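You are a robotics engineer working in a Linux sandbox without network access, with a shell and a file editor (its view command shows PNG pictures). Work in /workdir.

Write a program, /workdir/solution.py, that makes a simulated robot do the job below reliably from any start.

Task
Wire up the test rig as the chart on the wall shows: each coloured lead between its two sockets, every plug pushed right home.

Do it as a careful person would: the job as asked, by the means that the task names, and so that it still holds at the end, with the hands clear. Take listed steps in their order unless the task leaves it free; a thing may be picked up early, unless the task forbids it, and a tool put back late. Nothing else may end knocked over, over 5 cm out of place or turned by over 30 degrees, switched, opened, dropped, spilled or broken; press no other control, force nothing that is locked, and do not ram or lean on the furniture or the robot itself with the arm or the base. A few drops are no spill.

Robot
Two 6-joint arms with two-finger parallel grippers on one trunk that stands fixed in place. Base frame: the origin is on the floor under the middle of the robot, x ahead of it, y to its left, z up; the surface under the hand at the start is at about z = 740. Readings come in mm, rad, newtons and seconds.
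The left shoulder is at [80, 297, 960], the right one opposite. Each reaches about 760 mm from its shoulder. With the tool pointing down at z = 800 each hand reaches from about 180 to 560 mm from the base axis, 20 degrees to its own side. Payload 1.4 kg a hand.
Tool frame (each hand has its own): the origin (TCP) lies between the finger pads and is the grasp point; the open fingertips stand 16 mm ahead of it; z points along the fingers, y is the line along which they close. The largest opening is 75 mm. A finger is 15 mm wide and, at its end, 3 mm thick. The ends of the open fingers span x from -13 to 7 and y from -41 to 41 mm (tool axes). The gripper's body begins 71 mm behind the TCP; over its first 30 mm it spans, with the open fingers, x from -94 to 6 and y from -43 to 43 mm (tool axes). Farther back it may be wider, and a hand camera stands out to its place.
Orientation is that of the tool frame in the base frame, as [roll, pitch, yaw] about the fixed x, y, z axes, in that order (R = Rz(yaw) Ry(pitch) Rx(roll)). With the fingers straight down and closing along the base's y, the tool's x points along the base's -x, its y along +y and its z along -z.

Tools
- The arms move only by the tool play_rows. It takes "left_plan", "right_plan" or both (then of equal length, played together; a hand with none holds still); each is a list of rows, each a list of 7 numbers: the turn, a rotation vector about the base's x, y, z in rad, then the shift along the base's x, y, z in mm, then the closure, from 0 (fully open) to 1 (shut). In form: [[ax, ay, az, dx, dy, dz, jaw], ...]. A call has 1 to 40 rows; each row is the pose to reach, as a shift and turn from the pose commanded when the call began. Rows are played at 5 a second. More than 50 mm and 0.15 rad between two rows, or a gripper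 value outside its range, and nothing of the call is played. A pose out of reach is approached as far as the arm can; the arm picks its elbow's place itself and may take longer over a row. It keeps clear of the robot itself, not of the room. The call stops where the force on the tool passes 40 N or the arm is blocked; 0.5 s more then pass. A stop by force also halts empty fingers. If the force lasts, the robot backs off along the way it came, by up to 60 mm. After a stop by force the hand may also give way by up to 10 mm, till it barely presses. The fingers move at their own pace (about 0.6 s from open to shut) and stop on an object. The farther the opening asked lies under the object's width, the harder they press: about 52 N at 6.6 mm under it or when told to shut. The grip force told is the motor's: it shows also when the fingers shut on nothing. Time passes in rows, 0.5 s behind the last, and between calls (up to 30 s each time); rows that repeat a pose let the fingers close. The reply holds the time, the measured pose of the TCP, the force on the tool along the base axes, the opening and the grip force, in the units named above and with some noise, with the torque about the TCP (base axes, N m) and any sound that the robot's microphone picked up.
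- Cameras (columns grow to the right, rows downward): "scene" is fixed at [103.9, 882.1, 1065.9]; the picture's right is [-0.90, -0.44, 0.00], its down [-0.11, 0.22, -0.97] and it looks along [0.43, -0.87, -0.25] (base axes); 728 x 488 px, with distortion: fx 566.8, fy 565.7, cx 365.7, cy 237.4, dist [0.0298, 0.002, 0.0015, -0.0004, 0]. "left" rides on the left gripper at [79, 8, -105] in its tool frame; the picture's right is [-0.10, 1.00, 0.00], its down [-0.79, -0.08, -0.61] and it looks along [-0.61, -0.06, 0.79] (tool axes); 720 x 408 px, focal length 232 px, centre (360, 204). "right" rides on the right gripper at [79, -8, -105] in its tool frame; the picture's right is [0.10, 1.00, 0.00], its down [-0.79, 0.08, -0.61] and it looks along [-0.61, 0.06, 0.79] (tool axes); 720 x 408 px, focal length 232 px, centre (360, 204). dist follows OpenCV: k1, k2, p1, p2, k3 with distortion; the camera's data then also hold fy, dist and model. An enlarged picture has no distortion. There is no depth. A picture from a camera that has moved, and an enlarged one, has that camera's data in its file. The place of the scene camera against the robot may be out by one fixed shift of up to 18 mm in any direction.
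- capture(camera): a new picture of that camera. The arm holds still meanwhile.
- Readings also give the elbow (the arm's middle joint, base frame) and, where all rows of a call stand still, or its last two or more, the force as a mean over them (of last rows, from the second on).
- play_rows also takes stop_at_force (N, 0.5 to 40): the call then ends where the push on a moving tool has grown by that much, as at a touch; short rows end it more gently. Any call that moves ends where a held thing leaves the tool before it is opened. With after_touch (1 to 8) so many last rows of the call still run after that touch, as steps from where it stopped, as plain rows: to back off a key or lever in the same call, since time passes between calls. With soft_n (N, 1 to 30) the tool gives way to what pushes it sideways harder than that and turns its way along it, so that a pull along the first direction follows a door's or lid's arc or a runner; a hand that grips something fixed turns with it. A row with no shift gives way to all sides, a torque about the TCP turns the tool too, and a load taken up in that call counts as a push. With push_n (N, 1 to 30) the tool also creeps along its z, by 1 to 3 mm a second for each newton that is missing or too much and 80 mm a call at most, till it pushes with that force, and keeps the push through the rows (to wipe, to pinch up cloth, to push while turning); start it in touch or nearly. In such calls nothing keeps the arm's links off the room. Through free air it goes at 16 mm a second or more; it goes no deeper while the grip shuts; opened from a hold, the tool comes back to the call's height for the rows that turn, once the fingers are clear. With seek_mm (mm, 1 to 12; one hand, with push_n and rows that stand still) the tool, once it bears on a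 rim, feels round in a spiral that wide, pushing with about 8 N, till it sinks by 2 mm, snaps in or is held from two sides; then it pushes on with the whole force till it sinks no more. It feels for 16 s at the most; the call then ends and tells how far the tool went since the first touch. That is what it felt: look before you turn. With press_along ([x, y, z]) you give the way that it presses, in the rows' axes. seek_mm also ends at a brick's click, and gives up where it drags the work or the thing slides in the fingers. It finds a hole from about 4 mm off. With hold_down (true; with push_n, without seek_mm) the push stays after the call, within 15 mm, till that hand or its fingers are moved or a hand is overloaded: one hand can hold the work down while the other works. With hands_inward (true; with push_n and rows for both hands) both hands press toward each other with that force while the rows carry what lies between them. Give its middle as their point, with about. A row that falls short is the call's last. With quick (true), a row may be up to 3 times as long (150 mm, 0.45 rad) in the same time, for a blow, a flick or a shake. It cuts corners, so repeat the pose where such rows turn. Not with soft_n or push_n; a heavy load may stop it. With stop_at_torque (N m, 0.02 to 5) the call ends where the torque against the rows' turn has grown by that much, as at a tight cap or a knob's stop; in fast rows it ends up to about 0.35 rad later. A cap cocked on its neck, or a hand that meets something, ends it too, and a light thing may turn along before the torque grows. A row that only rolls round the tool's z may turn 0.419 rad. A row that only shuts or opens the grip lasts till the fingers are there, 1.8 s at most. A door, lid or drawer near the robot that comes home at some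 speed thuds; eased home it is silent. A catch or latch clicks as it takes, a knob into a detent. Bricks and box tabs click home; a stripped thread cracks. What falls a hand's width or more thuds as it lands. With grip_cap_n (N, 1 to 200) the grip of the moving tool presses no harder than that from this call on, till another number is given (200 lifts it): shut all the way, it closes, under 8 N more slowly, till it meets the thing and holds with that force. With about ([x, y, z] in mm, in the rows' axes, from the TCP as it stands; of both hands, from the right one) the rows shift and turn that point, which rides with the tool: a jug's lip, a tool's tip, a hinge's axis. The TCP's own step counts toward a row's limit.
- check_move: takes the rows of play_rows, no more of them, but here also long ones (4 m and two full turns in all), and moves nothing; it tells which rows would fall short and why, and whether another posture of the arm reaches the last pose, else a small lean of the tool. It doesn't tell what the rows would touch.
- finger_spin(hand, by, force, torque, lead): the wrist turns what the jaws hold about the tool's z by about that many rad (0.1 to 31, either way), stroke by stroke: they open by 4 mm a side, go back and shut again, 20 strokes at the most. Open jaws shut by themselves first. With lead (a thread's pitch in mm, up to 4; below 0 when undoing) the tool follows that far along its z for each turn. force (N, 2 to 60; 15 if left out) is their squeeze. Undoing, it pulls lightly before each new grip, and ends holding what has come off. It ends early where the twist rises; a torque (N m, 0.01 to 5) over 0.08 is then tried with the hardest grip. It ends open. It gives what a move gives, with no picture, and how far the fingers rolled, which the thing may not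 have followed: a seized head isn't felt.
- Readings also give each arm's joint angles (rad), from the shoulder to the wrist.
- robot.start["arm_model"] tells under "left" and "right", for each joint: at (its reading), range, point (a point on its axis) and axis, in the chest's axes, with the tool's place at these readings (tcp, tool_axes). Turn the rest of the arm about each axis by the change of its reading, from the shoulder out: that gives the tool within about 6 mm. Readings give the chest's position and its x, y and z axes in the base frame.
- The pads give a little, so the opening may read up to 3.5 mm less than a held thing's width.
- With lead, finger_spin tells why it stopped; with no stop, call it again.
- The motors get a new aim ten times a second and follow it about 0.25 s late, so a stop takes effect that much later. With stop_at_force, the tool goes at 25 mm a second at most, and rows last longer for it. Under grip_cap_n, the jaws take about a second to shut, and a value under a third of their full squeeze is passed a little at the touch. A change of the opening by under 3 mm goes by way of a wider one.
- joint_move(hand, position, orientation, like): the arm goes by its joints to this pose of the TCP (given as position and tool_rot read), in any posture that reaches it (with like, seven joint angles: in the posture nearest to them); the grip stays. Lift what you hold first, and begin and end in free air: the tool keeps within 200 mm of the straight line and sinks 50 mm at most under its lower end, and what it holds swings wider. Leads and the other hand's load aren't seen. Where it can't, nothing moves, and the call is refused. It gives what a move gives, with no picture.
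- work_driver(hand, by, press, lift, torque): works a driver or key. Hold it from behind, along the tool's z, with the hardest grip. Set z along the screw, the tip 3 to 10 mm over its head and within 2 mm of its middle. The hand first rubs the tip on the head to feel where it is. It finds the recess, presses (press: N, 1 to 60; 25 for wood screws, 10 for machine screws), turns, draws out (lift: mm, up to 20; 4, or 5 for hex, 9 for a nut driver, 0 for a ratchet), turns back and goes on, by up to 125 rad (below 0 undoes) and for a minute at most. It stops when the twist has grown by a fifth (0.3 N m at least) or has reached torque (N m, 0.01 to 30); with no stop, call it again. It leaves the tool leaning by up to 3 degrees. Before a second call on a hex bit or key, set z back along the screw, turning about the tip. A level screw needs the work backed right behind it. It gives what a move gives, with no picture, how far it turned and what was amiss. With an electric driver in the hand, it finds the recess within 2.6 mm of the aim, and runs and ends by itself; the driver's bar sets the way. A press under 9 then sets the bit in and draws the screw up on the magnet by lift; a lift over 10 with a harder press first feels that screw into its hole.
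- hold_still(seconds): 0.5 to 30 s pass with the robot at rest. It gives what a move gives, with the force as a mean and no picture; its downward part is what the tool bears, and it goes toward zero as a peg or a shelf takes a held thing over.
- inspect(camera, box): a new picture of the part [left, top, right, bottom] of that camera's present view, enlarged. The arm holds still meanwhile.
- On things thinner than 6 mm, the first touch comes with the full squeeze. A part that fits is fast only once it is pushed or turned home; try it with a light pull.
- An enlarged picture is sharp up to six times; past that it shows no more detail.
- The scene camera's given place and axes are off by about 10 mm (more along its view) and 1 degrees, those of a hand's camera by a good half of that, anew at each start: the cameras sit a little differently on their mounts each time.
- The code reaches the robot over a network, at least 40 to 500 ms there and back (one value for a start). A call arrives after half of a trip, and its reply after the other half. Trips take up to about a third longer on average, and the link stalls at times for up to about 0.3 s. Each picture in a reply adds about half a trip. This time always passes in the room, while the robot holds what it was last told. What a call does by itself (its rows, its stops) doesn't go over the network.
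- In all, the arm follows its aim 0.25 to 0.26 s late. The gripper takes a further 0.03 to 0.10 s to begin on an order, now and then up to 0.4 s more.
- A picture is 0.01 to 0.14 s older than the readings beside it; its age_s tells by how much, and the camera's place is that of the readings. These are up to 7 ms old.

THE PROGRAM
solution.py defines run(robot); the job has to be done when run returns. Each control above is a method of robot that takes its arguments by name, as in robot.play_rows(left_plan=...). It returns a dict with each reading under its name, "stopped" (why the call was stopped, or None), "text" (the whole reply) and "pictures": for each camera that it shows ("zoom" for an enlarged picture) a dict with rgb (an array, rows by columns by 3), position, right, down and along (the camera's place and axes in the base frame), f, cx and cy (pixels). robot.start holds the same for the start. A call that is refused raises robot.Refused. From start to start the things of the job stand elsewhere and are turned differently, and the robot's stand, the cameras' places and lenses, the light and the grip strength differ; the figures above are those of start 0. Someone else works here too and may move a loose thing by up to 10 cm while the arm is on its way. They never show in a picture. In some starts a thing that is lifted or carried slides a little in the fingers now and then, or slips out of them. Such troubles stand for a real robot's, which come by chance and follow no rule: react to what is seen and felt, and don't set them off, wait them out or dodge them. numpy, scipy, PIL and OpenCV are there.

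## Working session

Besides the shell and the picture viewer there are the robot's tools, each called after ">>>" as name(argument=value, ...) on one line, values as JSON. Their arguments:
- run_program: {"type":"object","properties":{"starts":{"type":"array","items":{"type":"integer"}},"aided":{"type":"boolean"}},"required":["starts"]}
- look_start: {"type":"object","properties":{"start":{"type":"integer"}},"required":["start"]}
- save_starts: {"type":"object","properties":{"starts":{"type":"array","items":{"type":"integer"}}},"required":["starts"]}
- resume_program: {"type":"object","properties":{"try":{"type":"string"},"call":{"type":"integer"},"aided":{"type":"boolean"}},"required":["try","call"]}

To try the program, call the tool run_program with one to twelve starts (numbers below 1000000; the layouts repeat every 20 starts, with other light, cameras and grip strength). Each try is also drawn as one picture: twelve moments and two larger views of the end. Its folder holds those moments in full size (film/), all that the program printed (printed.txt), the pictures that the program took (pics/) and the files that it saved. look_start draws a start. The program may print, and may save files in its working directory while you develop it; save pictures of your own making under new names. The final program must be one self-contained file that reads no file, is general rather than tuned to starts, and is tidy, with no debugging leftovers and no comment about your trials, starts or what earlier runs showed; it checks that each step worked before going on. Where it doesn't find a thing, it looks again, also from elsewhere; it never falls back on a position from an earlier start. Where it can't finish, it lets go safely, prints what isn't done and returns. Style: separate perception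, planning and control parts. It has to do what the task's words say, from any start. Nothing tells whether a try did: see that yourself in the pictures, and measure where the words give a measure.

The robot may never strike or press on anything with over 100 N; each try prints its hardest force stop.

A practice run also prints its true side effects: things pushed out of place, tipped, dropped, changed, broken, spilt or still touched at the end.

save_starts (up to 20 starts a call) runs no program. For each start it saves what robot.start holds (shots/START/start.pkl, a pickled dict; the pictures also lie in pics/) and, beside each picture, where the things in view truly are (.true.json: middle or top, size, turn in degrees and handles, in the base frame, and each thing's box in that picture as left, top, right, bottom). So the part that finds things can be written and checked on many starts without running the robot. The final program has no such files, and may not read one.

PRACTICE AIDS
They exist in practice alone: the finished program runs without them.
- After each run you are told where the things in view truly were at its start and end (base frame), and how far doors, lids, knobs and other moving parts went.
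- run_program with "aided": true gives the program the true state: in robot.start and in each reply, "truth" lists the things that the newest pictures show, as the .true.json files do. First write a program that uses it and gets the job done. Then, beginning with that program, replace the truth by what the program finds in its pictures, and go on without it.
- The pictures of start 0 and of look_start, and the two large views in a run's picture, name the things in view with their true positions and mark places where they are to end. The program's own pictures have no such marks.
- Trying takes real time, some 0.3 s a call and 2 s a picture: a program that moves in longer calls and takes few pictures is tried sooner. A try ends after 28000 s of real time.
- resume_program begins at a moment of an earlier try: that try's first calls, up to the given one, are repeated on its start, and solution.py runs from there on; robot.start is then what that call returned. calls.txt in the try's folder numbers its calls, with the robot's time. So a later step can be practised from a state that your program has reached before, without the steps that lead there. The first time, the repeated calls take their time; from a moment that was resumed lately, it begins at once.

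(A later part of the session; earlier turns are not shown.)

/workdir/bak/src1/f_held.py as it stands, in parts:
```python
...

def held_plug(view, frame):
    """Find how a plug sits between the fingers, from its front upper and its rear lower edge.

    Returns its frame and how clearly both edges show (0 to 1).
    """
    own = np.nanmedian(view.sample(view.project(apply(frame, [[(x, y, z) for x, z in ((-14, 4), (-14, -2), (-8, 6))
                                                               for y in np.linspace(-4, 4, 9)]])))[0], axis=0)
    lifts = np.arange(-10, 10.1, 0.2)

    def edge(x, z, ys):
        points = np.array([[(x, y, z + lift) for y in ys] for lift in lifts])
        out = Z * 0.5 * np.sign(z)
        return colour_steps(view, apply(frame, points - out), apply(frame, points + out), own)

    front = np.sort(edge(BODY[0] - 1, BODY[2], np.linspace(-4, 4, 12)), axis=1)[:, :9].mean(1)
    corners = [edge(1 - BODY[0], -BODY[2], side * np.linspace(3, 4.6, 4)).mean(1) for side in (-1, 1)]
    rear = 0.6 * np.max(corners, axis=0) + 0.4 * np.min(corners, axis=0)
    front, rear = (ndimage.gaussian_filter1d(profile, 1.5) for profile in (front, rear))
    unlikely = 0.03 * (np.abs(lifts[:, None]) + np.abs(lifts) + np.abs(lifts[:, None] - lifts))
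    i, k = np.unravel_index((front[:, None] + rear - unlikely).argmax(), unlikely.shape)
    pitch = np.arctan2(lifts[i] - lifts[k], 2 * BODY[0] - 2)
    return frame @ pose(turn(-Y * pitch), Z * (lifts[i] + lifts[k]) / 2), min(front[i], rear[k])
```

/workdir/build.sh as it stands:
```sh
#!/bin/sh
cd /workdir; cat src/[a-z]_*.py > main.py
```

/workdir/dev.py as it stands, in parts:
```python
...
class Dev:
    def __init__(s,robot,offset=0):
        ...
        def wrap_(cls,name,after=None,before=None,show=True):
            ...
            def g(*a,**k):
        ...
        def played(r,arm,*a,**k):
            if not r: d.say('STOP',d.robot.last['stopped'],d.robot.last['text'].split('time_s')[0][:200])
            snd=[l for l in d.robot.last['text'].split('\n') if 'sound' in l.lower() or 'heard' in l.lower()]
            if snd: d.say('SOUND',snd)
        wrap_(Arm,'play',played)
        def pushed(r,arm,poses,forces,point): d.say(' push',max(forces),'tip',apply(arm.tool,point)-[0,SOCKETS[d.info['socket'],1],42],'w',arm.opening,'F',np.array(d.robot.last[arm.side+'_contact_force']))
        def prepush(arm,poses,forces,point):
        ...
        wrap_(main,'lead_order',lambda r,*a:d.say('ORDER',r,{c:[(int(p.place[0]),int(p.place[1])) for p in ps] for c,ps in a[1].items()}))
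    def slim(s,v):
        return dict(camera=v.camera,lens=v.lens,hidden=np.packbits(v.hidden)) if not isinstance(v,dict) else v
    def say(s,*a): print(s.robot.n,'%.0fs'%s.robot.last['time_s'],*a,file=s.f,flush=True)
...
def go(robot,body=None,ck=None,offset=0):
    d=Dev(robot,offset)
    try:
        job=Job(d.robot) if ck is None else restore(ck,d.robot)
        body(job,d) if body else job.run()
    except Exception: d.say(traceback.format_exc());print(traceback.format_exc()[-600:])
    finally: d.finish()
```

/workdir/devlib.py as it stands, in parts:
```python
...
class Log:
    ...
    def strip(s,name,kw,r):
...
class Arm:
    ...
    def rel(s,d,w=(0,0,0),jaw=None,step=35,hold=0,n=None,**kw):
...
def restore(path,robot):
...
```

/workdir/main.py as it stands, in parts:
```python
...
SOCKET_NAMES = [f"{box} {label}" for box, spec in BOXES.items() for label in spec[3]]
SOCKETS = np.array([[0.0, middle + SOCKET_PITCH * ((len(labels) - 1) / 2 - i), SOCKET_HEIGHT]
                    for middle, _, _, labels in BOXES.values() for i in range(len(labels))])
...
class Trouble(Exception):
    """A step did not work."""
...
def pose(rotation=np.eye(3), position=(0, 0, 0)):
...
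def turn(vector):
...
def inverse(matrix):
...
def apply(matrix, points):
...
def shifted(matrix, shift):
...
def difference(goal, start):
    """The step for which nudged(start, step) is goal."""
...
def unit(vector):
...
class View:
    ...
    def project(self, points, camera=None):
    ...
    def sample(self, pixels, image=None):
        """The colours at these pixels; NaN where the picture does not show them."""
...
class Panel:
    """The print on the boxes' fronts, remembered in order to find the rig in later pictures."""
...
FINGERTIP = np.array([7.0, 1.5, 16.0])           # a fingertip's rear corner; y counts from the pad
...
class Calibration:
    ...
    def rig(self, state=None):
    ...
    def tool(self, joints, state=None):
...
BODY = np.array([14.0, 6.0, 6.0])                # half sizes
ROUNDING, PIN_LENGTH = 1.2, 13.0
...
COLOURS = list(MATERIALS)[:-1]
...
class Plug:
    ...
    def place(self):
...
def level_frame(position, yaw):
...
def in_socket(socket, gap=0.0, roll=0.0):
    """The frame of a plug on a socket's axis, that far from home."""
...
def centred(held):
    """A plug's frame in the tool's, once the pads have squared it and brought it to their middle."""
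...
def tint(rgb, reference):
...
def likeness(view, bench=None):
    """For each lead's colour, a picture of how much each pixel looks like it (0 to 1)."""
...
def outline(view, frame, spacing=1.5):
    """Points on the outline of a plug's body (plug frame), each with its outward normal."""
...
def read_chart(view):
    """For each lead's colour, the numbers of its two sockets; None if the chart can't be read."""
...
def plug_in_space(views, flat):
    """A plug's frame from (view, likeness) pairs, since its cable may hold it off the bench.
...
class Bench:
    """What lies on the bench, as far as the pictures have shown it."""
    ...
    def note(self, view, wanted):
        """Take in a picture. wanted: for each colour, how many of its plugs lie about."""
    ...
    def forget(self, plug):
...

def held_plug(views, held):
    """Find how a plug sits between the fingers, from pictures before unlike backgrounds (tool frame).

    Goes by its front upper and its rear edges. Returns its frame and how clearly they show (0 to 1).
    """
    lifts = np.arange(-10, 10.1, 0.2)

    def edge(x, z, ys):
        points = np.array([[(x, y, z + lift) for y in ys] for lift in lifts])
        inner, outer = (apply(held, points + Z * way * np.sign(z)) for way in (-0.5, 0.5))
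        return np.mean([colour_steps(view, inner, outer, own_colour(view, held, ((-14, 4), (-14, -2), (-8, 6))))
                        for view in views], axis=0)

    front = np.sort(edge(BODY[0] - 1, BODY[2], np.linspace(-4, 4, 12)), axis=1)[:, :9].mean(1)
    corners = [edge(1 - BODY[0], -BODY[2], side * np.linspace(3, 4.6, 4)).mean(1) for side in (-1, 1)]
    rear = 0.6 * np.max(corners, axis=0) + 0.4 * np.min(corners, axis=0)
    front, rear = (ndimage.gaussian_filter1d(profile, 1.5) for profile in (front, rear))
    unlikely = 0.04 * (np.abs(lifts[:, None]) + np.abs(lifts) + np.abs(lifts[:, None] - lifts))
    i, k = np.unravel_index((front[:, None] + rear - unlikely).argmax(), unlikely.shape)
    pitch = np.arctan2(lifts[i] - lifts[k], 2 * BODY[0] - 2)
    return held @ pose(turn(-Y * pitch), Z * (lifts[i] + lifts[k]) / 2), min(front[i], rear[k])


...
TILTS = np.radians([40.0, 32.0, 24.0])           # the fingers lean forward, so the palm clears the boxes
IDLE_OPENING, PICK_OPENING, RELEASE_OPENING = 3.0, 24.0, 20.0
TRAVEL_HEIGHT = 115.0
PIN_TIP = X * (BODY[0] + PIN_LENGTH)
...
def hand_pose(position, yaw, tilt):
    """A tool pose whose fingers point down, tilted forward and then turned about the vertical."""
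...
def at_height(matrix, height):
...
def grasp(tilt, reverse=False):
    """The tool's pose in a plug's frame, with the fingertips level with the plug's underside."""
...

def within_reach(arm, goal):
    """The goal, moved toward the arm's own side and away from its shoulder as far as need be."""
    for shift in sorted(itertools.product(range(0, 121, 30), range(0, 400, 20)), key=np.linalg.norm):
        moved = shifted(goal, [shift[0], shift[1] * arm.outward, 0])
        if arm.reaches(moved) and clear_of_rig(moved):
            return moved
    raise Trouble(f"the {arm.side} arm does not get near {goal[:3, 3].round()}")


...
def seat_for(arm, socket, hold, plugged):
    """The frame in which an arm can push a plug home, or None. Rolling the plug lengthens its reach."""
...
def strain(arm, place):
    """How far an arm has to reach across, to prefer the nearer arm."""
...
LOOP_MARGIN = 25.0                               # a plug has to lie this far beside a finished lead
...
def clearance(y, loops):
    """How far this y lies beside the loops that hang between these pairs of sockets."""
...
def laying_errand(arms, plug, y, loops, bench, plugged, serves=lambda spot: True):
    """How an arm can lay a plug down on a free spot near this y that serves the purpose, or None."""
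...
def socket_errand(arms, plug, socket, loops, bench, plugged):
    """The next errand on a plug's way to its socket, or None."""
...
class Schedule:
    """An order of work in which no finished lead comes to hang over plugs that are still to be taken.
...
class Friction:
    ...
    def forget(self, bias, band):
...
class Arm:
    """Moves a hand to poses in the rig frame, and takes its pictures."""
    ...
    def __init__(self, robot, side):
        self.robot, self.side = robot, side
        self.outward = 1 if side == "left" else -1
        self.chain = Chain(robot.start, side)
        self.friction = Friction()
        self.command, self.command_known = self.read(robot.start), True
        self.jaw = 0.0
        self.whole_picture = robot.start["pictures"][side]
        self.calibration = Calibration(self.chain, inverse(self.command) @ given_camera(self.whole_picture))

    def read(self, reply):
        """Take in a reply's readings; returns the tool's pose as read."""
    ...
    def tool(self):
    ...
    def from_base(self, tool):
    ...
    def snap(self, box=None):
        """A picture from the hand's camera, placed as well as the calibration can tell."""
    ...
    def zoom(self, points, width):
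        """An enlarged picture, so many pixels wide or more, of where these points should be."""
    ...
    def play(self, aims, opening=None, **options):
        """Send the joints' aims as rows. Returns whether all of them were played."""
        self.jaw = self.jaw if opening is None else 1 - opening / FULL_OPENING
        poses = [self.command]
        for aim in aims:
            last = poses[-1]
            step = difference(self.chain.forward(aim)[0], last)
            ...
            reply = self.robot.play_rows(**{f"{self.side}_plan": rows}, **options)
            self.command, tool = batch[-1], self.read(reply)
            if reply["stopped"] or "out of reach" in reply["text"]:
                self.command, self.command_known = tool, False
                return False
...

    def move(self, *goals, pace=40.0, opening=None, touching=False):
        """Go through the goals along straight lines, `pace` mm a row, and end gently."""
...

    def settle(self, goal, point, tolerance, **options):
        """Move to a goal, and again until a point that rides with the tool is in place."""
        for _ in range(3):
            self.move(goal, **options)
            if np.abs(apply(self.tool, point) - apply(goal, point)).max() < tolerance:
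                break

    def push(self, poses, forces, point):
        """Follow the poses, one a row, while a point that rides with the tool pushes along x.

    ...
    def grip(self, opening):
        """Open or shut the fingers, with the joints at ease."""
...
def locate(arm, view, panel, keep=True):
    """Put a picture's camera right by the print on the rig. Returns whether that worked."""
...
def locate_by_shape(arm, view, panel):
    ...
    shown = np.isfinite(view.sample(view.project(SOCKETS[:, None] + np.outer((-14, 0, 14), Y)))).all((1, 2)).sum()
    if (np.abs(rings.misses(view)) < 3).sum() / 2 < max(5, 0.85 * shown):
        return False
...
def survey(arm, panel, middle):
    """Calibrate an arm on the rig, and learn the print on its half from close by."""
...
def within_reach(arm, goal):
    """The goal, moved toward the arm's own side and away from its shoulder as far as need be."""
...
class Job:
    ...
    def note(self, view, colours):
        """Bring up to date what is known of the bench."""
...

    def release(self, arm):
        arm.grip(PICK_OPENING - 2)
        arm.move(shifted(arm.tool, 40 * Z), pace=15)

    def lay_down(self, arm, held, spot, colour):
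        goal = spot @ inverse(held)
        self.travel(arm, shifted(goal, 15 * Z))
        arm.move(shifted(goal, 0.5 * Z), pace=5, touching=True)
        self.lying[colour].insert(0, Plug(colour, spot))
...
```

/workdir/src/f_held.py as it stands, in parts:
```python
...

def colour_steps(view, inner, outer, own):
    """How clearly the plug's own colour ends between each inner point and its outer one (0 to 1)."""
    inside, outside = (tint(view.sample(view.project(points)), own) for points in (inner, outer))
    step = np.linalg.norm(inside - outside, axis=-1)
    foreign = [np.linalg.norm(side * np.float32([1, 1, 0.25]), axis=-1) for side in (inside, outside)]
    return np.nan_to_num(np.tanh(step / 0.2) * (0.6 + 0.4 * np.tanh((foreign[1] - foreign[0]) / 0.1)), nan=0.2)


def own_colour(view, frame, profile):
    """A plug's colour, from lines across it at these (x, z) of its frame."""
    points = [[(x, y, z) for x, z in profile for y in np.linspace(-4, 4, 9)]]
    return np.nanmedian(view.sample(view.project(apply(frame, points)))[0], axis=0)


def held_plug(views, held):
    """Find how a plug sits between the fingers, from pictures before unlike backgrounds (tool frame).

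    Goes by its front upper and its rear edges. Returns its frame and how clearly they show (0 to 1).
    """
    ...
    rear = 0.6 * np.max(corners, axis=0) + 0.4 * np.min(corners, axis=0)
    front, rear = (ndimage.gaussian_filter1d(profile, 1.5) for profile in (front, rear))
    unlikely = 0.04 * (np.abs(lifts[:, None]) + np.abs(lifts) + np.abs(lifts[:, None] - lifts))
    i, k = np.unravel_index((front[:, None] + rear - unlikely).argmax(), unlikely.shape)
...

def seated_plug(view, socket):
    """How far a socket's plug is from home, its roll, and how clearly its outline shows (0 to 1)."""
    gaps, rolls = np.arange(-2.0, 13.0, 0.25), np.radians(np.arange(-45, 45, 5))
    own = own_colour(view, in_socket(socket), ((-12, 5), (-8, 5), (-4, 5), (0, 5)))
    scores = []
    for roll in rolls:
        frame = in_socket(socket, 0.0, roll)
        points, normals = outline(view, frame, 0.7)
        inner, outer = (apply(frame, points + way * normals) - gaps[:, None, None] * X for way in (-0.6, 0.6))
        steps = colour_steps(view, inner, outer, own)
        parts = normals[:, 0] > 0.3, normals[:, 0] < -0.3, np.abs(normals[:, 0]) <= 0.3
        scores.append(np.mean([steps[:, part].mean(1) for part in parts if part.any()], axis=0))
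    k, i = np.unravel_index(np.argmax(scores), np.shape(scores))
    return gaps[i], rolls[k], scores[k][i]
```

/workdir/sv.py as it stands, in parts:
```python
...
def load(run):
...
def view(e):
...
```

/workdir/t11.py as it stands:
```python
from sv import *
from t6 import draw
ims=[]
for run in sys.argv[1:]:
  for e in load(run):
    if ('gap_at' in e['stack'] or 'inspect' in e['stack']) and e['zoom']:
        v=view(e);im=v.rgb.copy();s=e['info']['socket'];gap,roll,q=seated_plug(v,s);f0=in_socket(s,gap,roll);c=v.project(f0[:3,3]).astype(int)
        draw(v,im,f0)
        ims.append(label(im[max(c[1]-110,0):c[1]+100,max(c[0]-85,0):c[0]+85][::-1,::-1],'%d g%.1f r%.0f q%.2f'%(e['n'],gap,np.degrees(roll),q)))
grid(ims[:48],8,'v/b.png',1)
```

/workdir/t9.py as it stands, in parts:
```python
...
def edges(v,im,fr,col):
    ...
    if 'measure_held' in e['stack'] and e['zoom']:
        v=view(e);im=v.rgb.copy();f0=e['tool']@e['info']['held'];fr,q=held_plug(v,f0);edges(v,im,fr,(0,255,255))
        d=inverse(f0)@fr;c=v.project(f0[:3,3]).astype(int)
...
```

View /workdir/v/b.png

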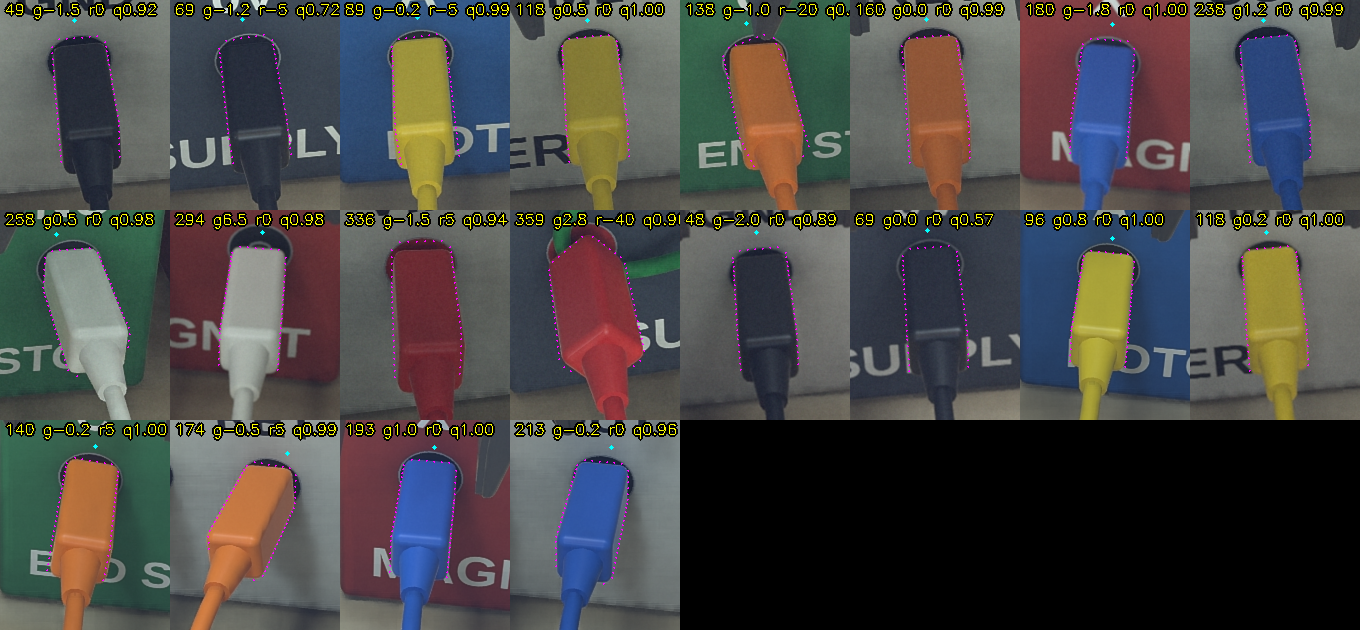

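```bash
cd /workdir; python3 - <<'E'
p='/workdir/src/f_held.py';s=open(p).read()
a=s.index('def colour_steps');b=s.index('def own_colour')
s=s[:a]+'''def colour_steps(view, inner, outer, own):
    """How clearly the plug's own colour ends between each inner point and its outer one (0 to 1)."""
    inside, outside = (tint(view.sample(view.project(points)), own) for points in (inner, outer))
    step = np.linalg.norm(inside - outside, axis=-1)
    foreign = [np.linalg.norm(side * np.float32([1, 1, 0.25]), axis=-1) for side in (inside, outside)]
    clear = np.tanh(step / 0.2) * (0.6 + 0.4 * np.tanh((foreign[1] - foreign[0]) / 0.1))
    return np.nan_to_num(clear / (1 + (foreign[0] / 0.35) ** 2), nan=0.2)


def rear_ridge(view, frame, shifts):
    """How clearly a plug's lit top ends at its shaded back, for each shift of the plug (0 to 1)."""
    top, back = (np.array([(x, y, z) for y in np.linspace(-4, 4, 9)]) + shifts[:, None]
                 for x, z in ((0.5 - BODY[0], BODY[2] - 0.3), (-BODY[0], BODY[2] - 1.7)))
    step = tint(*(view.sample(view.project(apply(frame, line))) for line in (top, back)))[..., 2]
    return np.nan_to_num(np.tanh(np.maximum(step, 0) / 0.15), nan=0.2).mean(1)


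'''+s[b:]
a=s.index('def seated_plug')
s=s[:a]+'''def seated_plug(view, socket):
    """How far a socket's plug is from home, its roll, and how clearly its outline shows (0 to 1)."""
    gaps, rolls = np.arange(-1.0, 13.0, 0.25), np.radians(np.arange(-45, 45, 5))
    own = own_colour(view, in_socket(socket), ((-12, 5), (-8, 5), (-4, 5), (0, 5)))
    shifts, scores = -np.outer(gaps, X), []
    for roll in rolls:
        frame = in_socket(socket, 0.0, roll)
        points, normals = outline(view, frame, 0.7)
        inner, outer = (apply(frame, points + way * normals + shifts[:, None]) for way in (-0.6, 0.6))
        steps, front = colour_steps(view, inner, outer, own), normals[:, 0] > 0.3
        scores.append((steps[:, front].mean(1) + steps[:, ~front].mean(1) + rear_ridge(view, frame, shifts)) / 3)
    scores = ndimage.gaussian_filter1d(scores, 1.5, axis=1)
    k, i = np.unravel_index(scores.argmax(), scores.shape)
    return gaps[i], rolls[k], scores[k, i]


'''
s=s.replace('''    front, rear = (ndimage.gaussian_filter1d(profile, 1.5) for profile in (front, rear))
''','''    rear = 0.65 * rear + 0.35 * np.mean([rear_ridge(view, held, np.outer(lifts, Z)) for view in views], axis=0)
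    front, rear = (ndimage.gaussian_filter1d(profile, 1.5) for profile in (front, rear))
''')
open(p,'w').write(s)
p='/workdir/t9.py';s=open(p).read()
s=s.replace("held_plug(v,f0)","held_plug([v],f0)");s=s[:s.rindex('ims=[]')]
open(p,'w').write(s)
E
./build.sh; python3 t11.py 012_start0 012_start3; python3 t9.py 012_start0 012_start3; python3 -c "
import cv2,numpy as np
cv2.imwrite('v/m.png',np.vstack([cv2.imread('v/b.png'),cv2.imread('v/m.png')]))"
```

```text
(no output)
```

View /workdir/v/m.png

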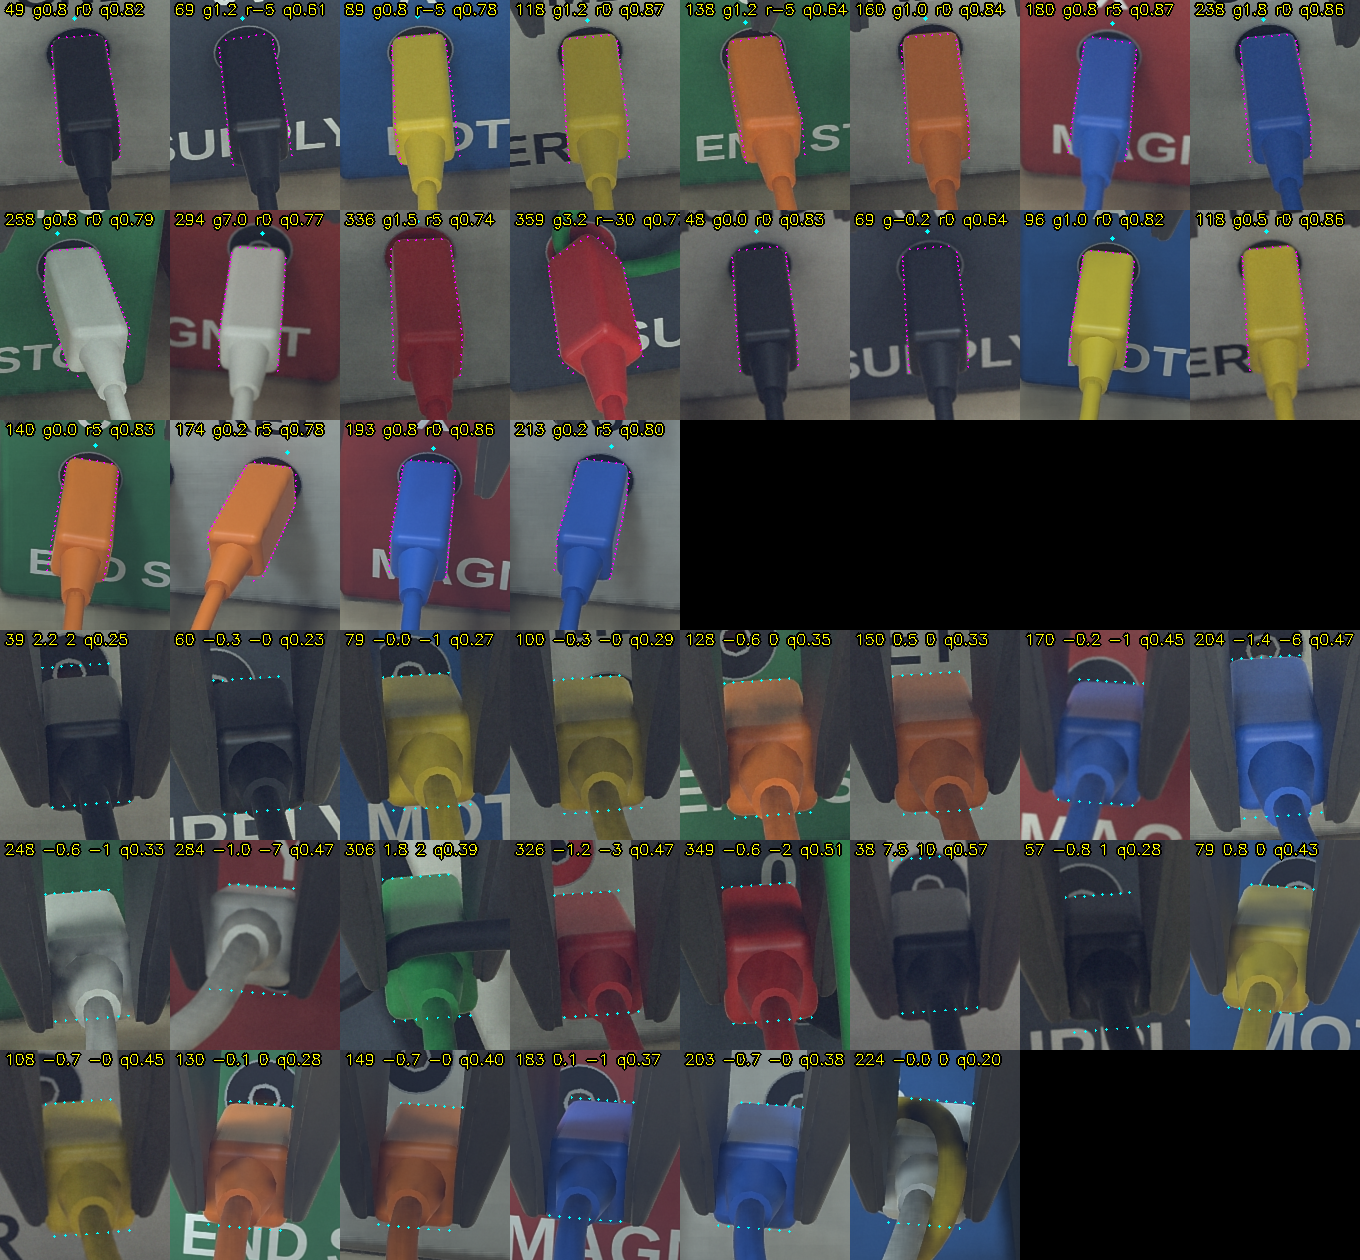

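```bash
cd /workdir; python3 - <<'E'
p='/workdir/src/f_held.py';s=open(p).read()
s=s.replace('''    clear = np.tanh(step / 0.2) * (0.6 + 0.4 * np.tanh((foreign[1] - foreign[0]) / 0.1))
    return np.nan_to_num(clear / (1 + (foreign[0] / 0.35) ** 2), nan=0.2)
''','''    return np.nan_to_num(np.tanh(step / 0.2) * (0.6 + 0.4 * np.tanh((foreign[1] - foreign[0]) / 0.1)), nan=0.2)
''')
open(p,'w').write(s)
E
./build.sh; cat > t12.py <<'E'
from sv import *
for run in sys.argv[1:]:
  E=load(run)
  print(' | '.join('%d %.1f q%.2f'%(e['n'],*seated_plug(view(e),e['info']['socket'])[::2]) for e in E if 'gap_at' in e['stack'] and e['zoom']))
  o=[]
  for e in E:
    if 'measure_held' in e['stack'] and e['zoom']:
        f0=e['tool']@e['info']['held'];fr,q=held_plug([view(e)],f0);d=inverse(f0)@fr;o.append('%d %s %.1f %.0f q%.2f'%(e['n'],e['info']['colour'][:3],apply(d,PIN_TIP)[2],np.degrees(np.arcsin(d[2,0])),q))
  print(' | '.join(o))
E
python3 t12.py 012_start0 012_start3
```

```text
49 0.8 q0.84 | 69 1.2 q0.62 | 89 0.5 q0.92 | 118 1.2 q0.91 | 138 1.2 q0.70 | 160 1.0 q0.89 | 180 0.8 q0.95 | 238 1.8 q0.95 | 258 0.8 q0.81 | 294 7.0 q0.78 | 336 1.5 q0.85 | 359 3.2 q0.84
39 bla -0.0 0 q0.22 | 60 bla -0.2 -0 q0.23 | 79 yel 0.5 1 q0.37 | 100 yel -0.4 -1 q0.36 | 128 ora -0.3 0 q0.47 | 150 ora 0.5 0 q0.39 | 170 blu -0.2 -1 q0.49 | 204 blu -1.2 -6 q0.52 | 248 whi -0.3 -0 q0.34 | 284 whi -0.7 -6 q0.52 | 306 gre 2.1 2 q0.58 | 326 red -0.9 -2 q0.51 | 349 red -0.1 -0 q0.65
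48 0.0 q0.84 | 69 -0.2 q0.66 | 96 0.5 q0.96 | 118 0.0 q0.95 | 140 -1.0 q0.95 | 174 -0.2 q0.95 | 193 0.5 q0.96 | 213 -0.2 q0.95
38 bla 7.8 10 q0.59 | 57 bla -0.8 1 q0.32 | 79 yel 0.9 0 q0.53 | 108 yel -0.7 -0 q0.50 | 130 ora -0.2 -0 q0.35 | 149 ora -0.7 -0 q0.43 | 183 blu 0.1 -1 q0.45 | 203 blu -0.7 -0 q0.49 | 224 whi 0.1 0 q0.23
```

```bash
cd /workdir; python3 - <<'E'
p='/workdir/src/f_held.py';s=open(p).read()
a=s.index('def held_plug');b=s.index('def seated_plug')
s=s[:a]+'''def held_plug(view, frame):
    """Find how high and how steeply a plug sits between the fingers, from its front and rear edges."""
    lifts = np.arange(-10, 10.1, 0.2)
    own = own_colour(view, frame, ((-14, 4), (-14, -2), (-8, 6)))

    def edge(x, z, ys):
        points = np.array([[(x, y, z + lift) for y in ys] for lift in lifts])
        return colour_steps(view, *(apply(frame, points + Z * way * np.sign(z)) for way in (-0.5, 0.5)), own)

    front = np.sort(edge(BODY[0] - 1, BODY[2], np.linspace(-4, 4, 12)), axis=1)[:, :9].mean(1)
    corners = [edge(1 - BODY[0], -BODY[2], side * np.linspace(3, 4.6, 4)).mean(1) for side in (-1, 1)]
    rear = (0.4 * np.max(corners, axis=0) + 0.25 * np.min(corners, axis=0)
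            + 0.35 * rear_ridge(view, frame, np.outer(lifts, Z)))
    front, rear = (ndimage.gaussian_filter1d(profile, 1.5) for profile in (front, rear))
    unlikely = 0.04 * (np.abs(lifts[:, None]) + np.abs(lifts) + np.abs(lifts[:, None] - lifts))
    i, k = np.unravel_index((front[:, None] + rear - unlikely).argmax(), unlikely.shape)
    pitch = np.arctan2(lifts[i] - lifts[k], 2 * BODY[0] - 2)
    return frame @ pose(turn(-Y * pitch), Z * (lifts[i] + lifts[k]) / 2)


'''+s[b:]
open(p,'w').write(s)

p='/workdir/src/h_arm.py';s=open(p).read()
s=s.replace('''        self.jaw = 0.0
''','''        self.jaw, self.heard_snap = 0.0, False
''')
s=s.replace('''            self.command, tool = batch[-1], self.read(reply)
''','''            self.command, tool = batch[-1], self.read(reply)
            self.heard_snap |= "snap" in reply["text"]
''')
a=s.index('    def settle(');b=s.index('    def push(')
s=s[:a]+'''    def settle(self, goal, point, tolerance, **options):
        """Move to a goal, and again until a point that rides with the tool is in place."""
        for _ in range(4):
            self.move(goal, **options)
            if np.abs(apply(self.tool, point) - apply(goal, point)).max() < tolerance:
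                break
            self.friction.forget(0.002, 0.001)

'''+s[b:]
open(p,'w').write(s)

p='/workdir/src/k_job.py';s=open(p).read()
a=s.index('def within_reach')
s=s[:a].replace("0.85 * shown","0.75 * shown")
open(p,'w').write(s)
E
cat > src/m_job.py <<'E'
# ----------------------------------------------------------------------------------------------
# Control: the job
# ----------------------------------------------------------------------------------------------

@dataclass
class Load:
    """A plug in the hand: as it lay before, and its frame in the tool's."""
    plug: Plug
    held: np.ndarray


class Job:
    HOME_GAP = 2.0                               # a plug that looks farther out is pushed again
    FEELERS = [(0, 0), (0, 2), (2, 0.5), (-2, 0.5), (0, -2), (0, 4), (0, 0), (2, 3), (-2, 3), (2, -2), (-2, -2),
               (0, -4), (0, 6), (4, 1), (-4, 1)]  # where the pin tries for the hole, across and upward

    def __init__(self, robot):
        self.arms = [Arm(robot, side) for side in ("left", "right")]
        self.busy = None                         # the one arm that is over the bench
        self.load = None
        self.panel, self.bench = Panel(), Bench()
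        self.wiring = {}                         # colour -> its two sockets
        self.plugged = set()                     # the sockets that have their plugs

    def open_sockets(self, colour):
        return [socket for socket in self.wiring[colour] if socket not in self.plugged]

    def loops(self):
        return [pair for colour, pair in self.wiring.items() if not self.open_sockets(colour)]

    # -- getting about --

    def travel(self, arm, goal):
        """Go to a goal by way of a height that clears all leads. Empty fingers close, to catch none."""
        self.use(arm)
        here = arm.tool
        step = difference(goal, here)
        near = np.linalg.norm(step[:2]) < 40 and np.linalg.norm(step[3:]) < 0.7
        ways = [] if near else [at_height(end, TRAVEL_HEIGHT) for end in (here, goal) if end[2, 3] < TRAVEL_HEIGHT]
        arm.move(*ways, goal, opening=None if self.load else IDLE_OPENING)

    def park(self, arm):
        rest = arm.from_base(hand_pose((330, 500 * arm.outward, 970), 0, np.radians(15)))
        arm.move(at_height(arm.tool, max(arm.tool[2, 3], 180)), rest)

    def use(self, arm):
        if self.busy not in (None, arm):
            self.park(self.busy)
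        self.busy = arm

    def arm_for(self, place):
        return min(self.arms, key=lambda arm: strain(arm, place) - 120 * (arm is self.busy))

    # -- looking --

    def look(self, arm):
        view = arm.snap()
        locate(arm, view, self.panel)
        return view

    def look_down(self, arm, position, colours):
        """Look at the bench under the hand, for the loose plugs of these colours."""
        self.travel(arm, within_reach(arm, hand_pose(position, 0, np.radians(8))))
        self.bench.note(self.look(arm), {colour: len(self.open_sockets(colour)) for colour in colours})

    def overview(self, y, colours, x=-140.0):
        self.look_down(self.arm_for((x, y, 0)), (x, y, 190), colours)

    def search(self, colour):
        """Look over the bench until a loose plug of this colour is found."""
        here = self.busy.tool[1, 3]
        for x in (-140, -60, -230):
            for y in sorted((230, 60, -110, -280, -450), key=lambda y: abs(y - here)):
                self.overview(y, [colour], x)
                if self.bench.lying[colour]:
                    return
        raise Trouble(f"no loose {colour} plug is to be seen")

    def read_wiring(self, arm):
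        for x, y, z, tilt in ((-70, -40, 350, 70), (-120, 0, 370, 72), (-60, -80, 330, 78)):
            self.travel(arm, within_reach(arm, hand_pose((x, y, z), 0, np.radians(tilt))))
            wiring = read_chart(arm.zoom([(140, 230, 350), (140, -380, 350)], 360))
            if wiring:
                self.wiring = wiring
                return
        raise Trouble("the chart can't be read")

    def examine(self, arm, plug):
        """Look at a plug from above and from behind. Returns it as it really lies, or None."""
        colour = plug.colour
        self.look_down(arm, (min(plug.place[0] + 10, -40), plug.place[1], TRAVEL_HEIGHT), [colour])
        near = [seen for seen in self.bench.lying[colour]
                if seen is not plug and np.linalg.norm(seen.place - plug.place) < 60]
        if not near:
            self.bench.forget(plug)
            return None
        plug = min(near, key=lambda seen: np.linalg.norm(seen.place - plug.place))
        views = [arm.zoom(plug.place, 200)]
        behind = hand_pose(apply(plug.frame, (-20, 0, 70)), np.clip(plug.yaw, -0.7, 0.7), np.radians(35))
        self.travel(arm, within_reach(arm, behind))
        self.look(arm)
        views.append(arm.zoom([plug.place, plug.place + 35 * unit(views[0].eye - plug.place)], 260))
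        frame, share = plug_in_space([(view, likeness(view)[colour]) for view in views], plug.frame)
        if share < 0.35:
            self.bench.forget(plug)
            return None
        return Plug(colour, frame, plug.score)

    def inspect(self, socket):
        """Look at a socket from above: how its plug sits in it, as a gap and a roll, or None."""
        arm = self.arm_for(SOCKETS[socket])
        goal = within_reach(arm, hand_pose((-45, SOCKETS[socket, 1], TRAVEL_HEIGHT), 0, np.radians(18)))
        self.travel(arm, goal)
        self.look(arm)
        gap, roll, clearness = seated_plug(arm.zoom(in_socket(socket)[:3, 3], 180), socket)
        return (gap, roll) if clearness > 0.45 else None

    # -- handling a plug --

    def pick(self, arm, plug, hold):
        """Come down with closed fingers, which part any leads above the plug, and grasp it."""
        goal = plug.frame @ hold
        above = shifted(goal, 15 * Z)
        self.travel(arm, shifted(above, 12 * Z))
        arm.settle(above, FINGERTIP * Z, 1.5, pace=8)
        arm.grip(PICK_OPENING)
        arm.move(shifted(goal, -Z), pace=5, touching=True)
        held = centred(inverse(arm.tool) @ plug.frame)
        if np.linalg.norm((held - inverse(hold))[:3, 3]) > 6.5:
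            self.release(arm)
            raise Trouble(f"the fingers do not get round the {plug.colour} plug")
        arm.grip(0)
        width = arm.opening
        if not 9.0 < width < 12.8:
            self.release(arm)
            raise Trouble(f"the fingers shut to {width:.1f} mm on the {plug.colour} plug")
        self.bench.forget(plug)
        self.load = Load(plug, held)

    def release(self, arm):
        arm.grip(RELEASE_OPENING)
        self.load = None
        arm.move(shifted(arm.tool, 40 * unit(np.cross(arm.tool[:3, 1], X * np.sign(-arm.tool[1, 1]) + 1e-3 * Y))
                         if abs(arm.tool[2, 1]) > 0.12 else 40 * Z), pace=15)

    def check_load(self, arm):
        if arm.opening < 8:
            raise Trouble(f"the {self.load.plug.colour} plug slipped out of the fingers")

    def lay_down(self, arm, spot):
        goal = spot @ inverse(self.load.held)
        self.travel(arm, shifted(goal, 15 * Z))
        self.check_load(arm)
        arm.move(shifted(goal, 0.5 * Z), pace=5, touching=True)
        colour = self.load.plug.colour
        self.bench.lying[colour].insert(0, Plug(colour, spot))
        self.release(arm)

    def insert(self, arm, socket):
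        """Bring the plug in the hand to a socket, feel for the hole and push it home."""
        expected = self.load.held
        seat = seat_for(arm, socket, inverse(expected), self.plugged)
        if seat is None:
            raise Trouble(f"the {arm.side} arm does not reach {SOCKET_NAMES[socket]} with this hold")
        self.travel(arm, shifted(seat, -(PIN_LENGTH + 14) * X) @ inverse(expected))
        self.check_load(arm)
        self.look(arm)
        frame = arm.tool @ expected
        seen = inverse(arm.tool) @ held_plug(arm.zoom(frame[:3, 3], 160), frame)
        agree = np.linalg.norm(apply(seen, PIN_TIP) - apply(expected, PIN_TIP)) < 2
        longer = 0.0                             # how much farther than thought the pin stands out
        for (across, upward), held in itertools.product(self.FEELERS, [seen] if agree else [seen, expected]):
            held = held @ pose(position=X * longer)
            depth = self.feel(arm, seat @ pose(position=(0, across, upward)) @ inverse(held), apply(held, PIN_TIP))
            if depth > 4.0:
                depth = self.push_home(arm, apply(held, PIN_TIP))
                if arm.heard_snap or depth > 10:
                    self.plugged.add(socket)
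                    self.release(arm)
                    return
            self.check_load(arm)
            longer -= 0.6 * depth
        raise Trouble(f"the {self.load.plug.colour} plug does not find {SOCKET_NAMES[socket]}")

    def feel(self, arm, home, tip):
        """Push the pin gently toward the tool pose `home`. Returns how deep its tip got."""
        start = shifted(home, -PIN_LENGTH * X)
        if apply(arm.tool, tip)[0] > -2:
            arm.move(shifted(arm.tool, -X * (apply(arm.tool, tip)[0] + 4)), pace=8, touching=True)
        arm.settle(shifted(start, -4 * X), tip, 0.8, pace=8)
        depths, forces = [-2.5, -1, 0.5, 2, 3.5, 5, 6, 6, 6, 6, 6], [0, 0, 0, 2, 4, 6, 8, 8, 8, 4, 0]
        arm.push([shifted(start, depth * X) for depth in depths], forces, tip)
        return apply(arm.tool, tip)[0]

    def push_home(self, arm, tip):
        """Push harder and harder until the plug snaps in. Returns how deep its tip got."""
        arm.heard_snap = False
        for force in (18.0, 24.0, 30.0):
            start = arm.tool
            rest = max(0.0, PIN_LENGTH - apply(start, tip)[0])
            shares = np.array([0.3, 0.6, 0.8, 0.95, 1, 1, 1, 0.6, 0.2, 0, 0])
            arm.push([shifted(start, X * rest * min(1, (k + 1) / 5)) for k in range(len(shares))], force * shares, tip)
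            if arm.heard_snap or (force > 20 and apply(arm.tool, tip)[0] < 7):
                break
        return apply(arm.tool, tip)[0]

    def recover(self):
        """After a trouble: put down what the hand holds, and get clear."""
        arm = self.busy
        if self.load and arm.opening > 8:
            plug = self.load.plug
            try:
                arm.move(shifted(arm.tool, -X * np.clip(apply(arm.tool @ self.load.held, PIN_TIP)[0] + 15, 0, 30)),
                         pace=8, touching=True)
                return self.lay_down(arm, level_frame([*plug.place[:2], BODY[2]], plug.yaw))
            except Trouble as trouble:
                print(trouble)
        if self.load or arm.tool[2, 3] < 60:
            self.release(arm)

    # -- the steps of the job --

    def persist(self, step, tries):
        """Repeat a step until it tells that it is done."""
        for _ in range(tries):
            try:
                if step():
                    return True
            except Trouble as trouble:
                print(trouble)
                self.recover()
        return False

    def fetch(self, plug, plan):
        """Examine a plug and run the errand that `plan` has for it."""
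        errand = plan(plug)
        arm = errand.arm if errand else self.arm_for(plug.place)
        plug = self.examine(arm, plug)
        if plug is None:
            return
        errand = plan(plug)
        if errand is None:
            self.bench.forget(plug)
            raise Trouble(f"no arm can take the {plug.colour} plug")
        self.pick(errand.arm, plug, errand.hold)
        if errand.socket is None:
            self.lay_down(errand.arm, errand.spot)
        else:
            self.insert(errand.arm, errand.socket)

    def lay_aside(self, colour, y, loops):
        """Take one more step toward having a lead's plugs lie beside these loops, around this y."""
        plugs = self.bench.lying[colour]
        covered = [plug for plug in plugs if clearance(plug.place[1], loops) < LOOP_MARGIN]
        if not covered:
            return True
        plug = min(covered, key=lambda plug: abs(plug.place[1] - y))
        others = [other.place[1] for other in plugs if other is not plug]
        side = np.sign(y - (others[0] if others else plug.place[1])) * Schedule.PLUGS[1]
        self.fetch(plug, lambda plug: laying_errand(self.arms, plug, y + side, loops, self.bench, self.plugged))
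        self.look_down(self.busy, (-110, (2 * y + plug.place[1]) / 3, 160), [colour])
        return False

    def wire(self, colour):
        """Take one more step toward having both plugs of a lead in their sockets."""
        if self.open_sockets(colour):
            if not self.bench.lying[colour]:
                self.search(colour)
            plug, socket = min(itertools.product(self.bench.lying[colour], self.open_sockets(colour)),
                               key=lambda pair: abs(pair[0].place[1] - SOCKETS[pair[1], 1]))
            self.fetch(plug, lambda plug: socket_errand(self.arms, plug, socket, self.loops(), self.bench, self.plugged))
            if socket in self.plugged and not self.busy.heard_snap:
                self.persist(lambda: self.make_sure(colour, socket), 3)
        return not self.open_sockets(colour)

    def make_sure(self, colour, socket):
        """Look whether a socket's plug is home; if it stands out, push it in again."""
        sitting = self.inspect(socket)
        if sitting is None:
            self.plugged.discard(socket)
            return True
        gap, roll = sitting
        if gap < self.HOME_GAP:
            return True
        hold = grasp(TILTS[0])
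        for arm in sorted(self.arms, key=lambda arm: strain(arm, SOCKETS[socket])):
            seat = seat_for(arm, socket, hold, self.plugged)
            if seat is not None:
                self.pick(arm, Plug(colour, shifted(seat, -gap * X)), hold)
                self.push_home(arm, apply(self.load.held, PIN_TIP))
                self.release(arm)
                break
        return False

    def schedule(self, colours):
        lying = {colour: np.array([plug.place[1] for plug in self.bench.lying[colour]]
                                  or [SOCKETS[self.wiring[colour], 1].mean()]) for colour in colours}
        return Schedule(self.wiring, lying, inverse(self.busy.calibration.rig())[1, 3])

    def next_lead(self, left):
        """Clear the place for the next of the leads that are left, and wire it. Returns its colour."""
        self.overview(SOCKETS[self.wiring[self.schedule(left).order[0]], 1].mean(), left)
        schedule = self.schedule(left)
        colour = schedule.order[0]
        for other, y in schedule.moves.get(colour, {}).items():
            loops = self.loops() + [self.wiring[c] for c in schedule.order[:schedule.order.index(other)]]
            self.persist(lambda: self.lay_aside(other, y, loops), 6)
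        self.persist(lambda: self.wire(colour), 12)
        return colour

    def prepare(self):
        left, right = self.arms
        self.use(left)
        survey(left, self.panel, 210)
        self.park(right)
        self.read_wiring(left)
        self.look_down(left, (-140, 120, 190), COLOURS)
        self.use(right)
        survey(right, self.panel, min(-90, apply(left.calibration.rig(), (0, -220, 0))[1]))
        self.look_down(right, (-140, -260, 190), COLOURS)

    def check_all(self):
        """Make sure of every plug. Returns the sockets whose plugs could not be seen to be home."""
        colours = {socket: colour for colour, pair in self.wiring.items() for socket in pair}
        sure = {socket for socket in sorted(self.plugged, reverse=self.busy.outward < 0)
                if self.persist(lambda: self.make_sure(colours[socket], socket), 4)}
        return sorted(set(colours) - (sure & self.plugged))

    def run(self):
        self.prepare()
        for _ in range(3):
            left = [colour for colour in COLOURS if self.open_sockets(colour)]
            while left:
                left.remove(self.next_lead(left))
            missing = self.check_all()
            if not missing:
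                break
        self.park(self.busy)
        print("All leads are wired." if not missing else f"Not done: {', '.join(SOCKET_NAMES[s] for s in missing)}")


def run(robot):
    Job(robot).run()
E
python3 - <<'E'
p='/workdir/src/m_job.py';s=open(p).read()
a=s.index('    def release(');b=s.index('    def check_load')
s=s[:a]+'''    def release(self, arm):
        """Open the fingers and lift them off the plug, along the pads."""
        arm.grip(RELEASE_OPENING)
        self.load = None
        across = arm.tool[:3, 1]
        arm.move(shifted(arm.tool, 40 * unit(Z - across * across[2])), pace=15)

'''+s[b:]
open(p,'w').write(s)
p='/workdir/dev.py';s=open(p).read()
a=s.index("        def pushed(");b=s.index("    def slim(")
s=s[:a]+'''        def rel(arm,point): return apply(arm.tool,point)-[0,SOCKETS[d.info['socket'],1],42]
        def pushed(r,arm,poses,forces,point): d.say(' push %.0f'%max(forces),d.pre,'->',rel(arm,point),'w',arm.opening,'SNAP' if 'snap' in d.robot.last['text'] else '')
        def prepush(arm,poses,forces,point): d.pre=rel(arm,point)
        wrap_(Arm,'push',pushed,prepush)
        def moved(r,arm,*g,**k):
            if d.stack[-1]=='settle': d.res.append(round(float(np.abs(difference(g[-1],arm.tool)[:3]).max()),1))
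        d.res=[]
        wrap_(Arm,'move',moved)
        def settled(r,*a,**k):
            if len(d.res)>2: d.say('  settle',d.res)
            d.res=[]
        wrap_(Arm,'settle',settled)
        def desc(f): return '(%.0f %.0f %.1f) yaw %.0f pitch %.0f'%(*f[:3,3],np.degrees(np.arctan2(f[1,0],f[0,0])),np.degrees(np.arcsin(f[2,0])))
        def preex(job,arm,plug): d.info=dict(colour=plug.colour)
        wrap_(Job,'examine',lambda r,job,arm,plug:r is None and d.say('EXAMINE none',plug.colour,desc(plug.frame),[desc(p.frame) for p in job.bench.lying[plug.colour]]),preex)
        def spaced(r,views,flat): d.info['fit']=r;d.views[-1]['info']['fit']=r;d.views[-3]['info']['fit']=r;d.views[-1]['info']['flat']=flat;d.share=r[1]
        wrap_(main,'plug_in_space',spaced);d.share=0
        def picked(r,job,arm,plug,hold):
            d.info['held']=job.load.held;d.say('PICK',arm.side,plug.colour,desc(plug.frame),'share %.2f'%d.share,'held',(difference(job.load.held,inverse(hold))*[1,1,1,57,57,57])[[0,2,4]],'w',arm.opening)
        wrap_(Job,'pick',picked)
        wrap_(Job,'insert',None,lambda job,arm,socket:d.info.update(socket=socket))
        wrap_(Job,'inspect',lambda r,job,s:d.say('INSPECT',s,'gap %.1f roll %.0f q %.2f'%(d.seat[0],np.degrees(d.seat[1]),d.seat[2])),lambda job,s:d.info.update(socket=s))
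        wrap_(main,'seated_plug',lambda r,*a:setattr(d,'seat',r))
        wrap_(main,'held_plug',lambda r,v,f:d.say(' INSERT',d.info['socket'],'roll %.0f'%np.degrees(np.arcsin(f[2,1])),'seen dz %.1f pitch %.0f'%(apply(inverse(f)@r,PIN_TIP)[2],np.degrees(np.arcsin((inverse(f)@r)[2,0])))))
        wrap_(Job,'lay_down',lambda r,job,arm,spot:d.say(' LAID',desc(spot)))
        def keep_(job,name):
            class P(pickle.Pickler):
                def persistent_id(s,o): return 'robot' if o is d.robot else None
            with open(name+'.ck','wb') as f: P(f).dump(job)
        wrap_(Job,'next_lead',None,lambda job,left:(keep_(job,f'ck{d.robot.n}'),setattr(d,'nsch',0)))
        wrap_(Job,'check_all',None,lambda job:keep_(job,f'ck{d.robot.n}'))
        def sched(S,job,colours):
            d.nsch+=1
            if d.nsch==2: d.say('PLAN %.1f'%S.cost,' '.join((str({k:int(v) for k,v in S.moves[c].items()}) if c in S.moves else '')+c for c in S.order),{c[:3]:[int(y) for y in v] for c,v in S.lying.items()})
        wrap_(Job,'schedule',sched)
        wrap_(Job,'prepare',lambda r,job:d.say('RIG',job.arms[0].calibration.state[:4]*[1,1,1,57],job.arms[1].calibration.state[:4]*[1,1,1,57]))
        for n in 'overview read_wiring look look_down push_home search feel'.split():
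            wrap_(Job,n)
        for n in ('locate','locate_by_shape'):
            wrap_(main,n,lambda r,*a,n=n,**k:r or d.say(' ',n,'FAILED',d.stack[-2:]))
'''+s[b:]
s=s.replace('''            snd=[l for l in d.robot.last['text'].split('\\n') if 'sound' in l.lower() or 'heard' in l.lower()]''','''            snd=[l for l in d.robot.last['text'].split('\\n') if 'heard' in l.lower() and l.strip()!='heard: snap']''')
s=s.replace("d.robot.last['stopped'],d.robot.last['text'].split('time_s')[0][:200])","d.stack[-2:],(d.robot.last['stopped'] or d.robot.last['text'])[:110])")
s=s.replace("    try:\n        job=Job(d.robot) if ck is None else restore(ck,d.robot)\n        body(job,d) if body else job.run()","    try:\n        job=Job(d.robot) if ck is None else restore(ck,d.robot)\n        if ck: job.prepare=lambda:None\n        body(job,d) if body else job.run()")
open(p,'w').write(s)
E
sed -i 's/            with open(name+.\.ck.,.wb.) as f: P(f).dump(job)/            job.__dict__.pop("prepare",None)\n&/' dev.py; ./build.sh; python3 -m pyflakes main.py 2>&1 | head; cat solution.py; python3 -c "import dev"
```

```text
python3.13: No module named pyflakes
import sys; sys.path.insert(0,'/workdir')
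import dev
def run(robot): dev.go(robot)
```

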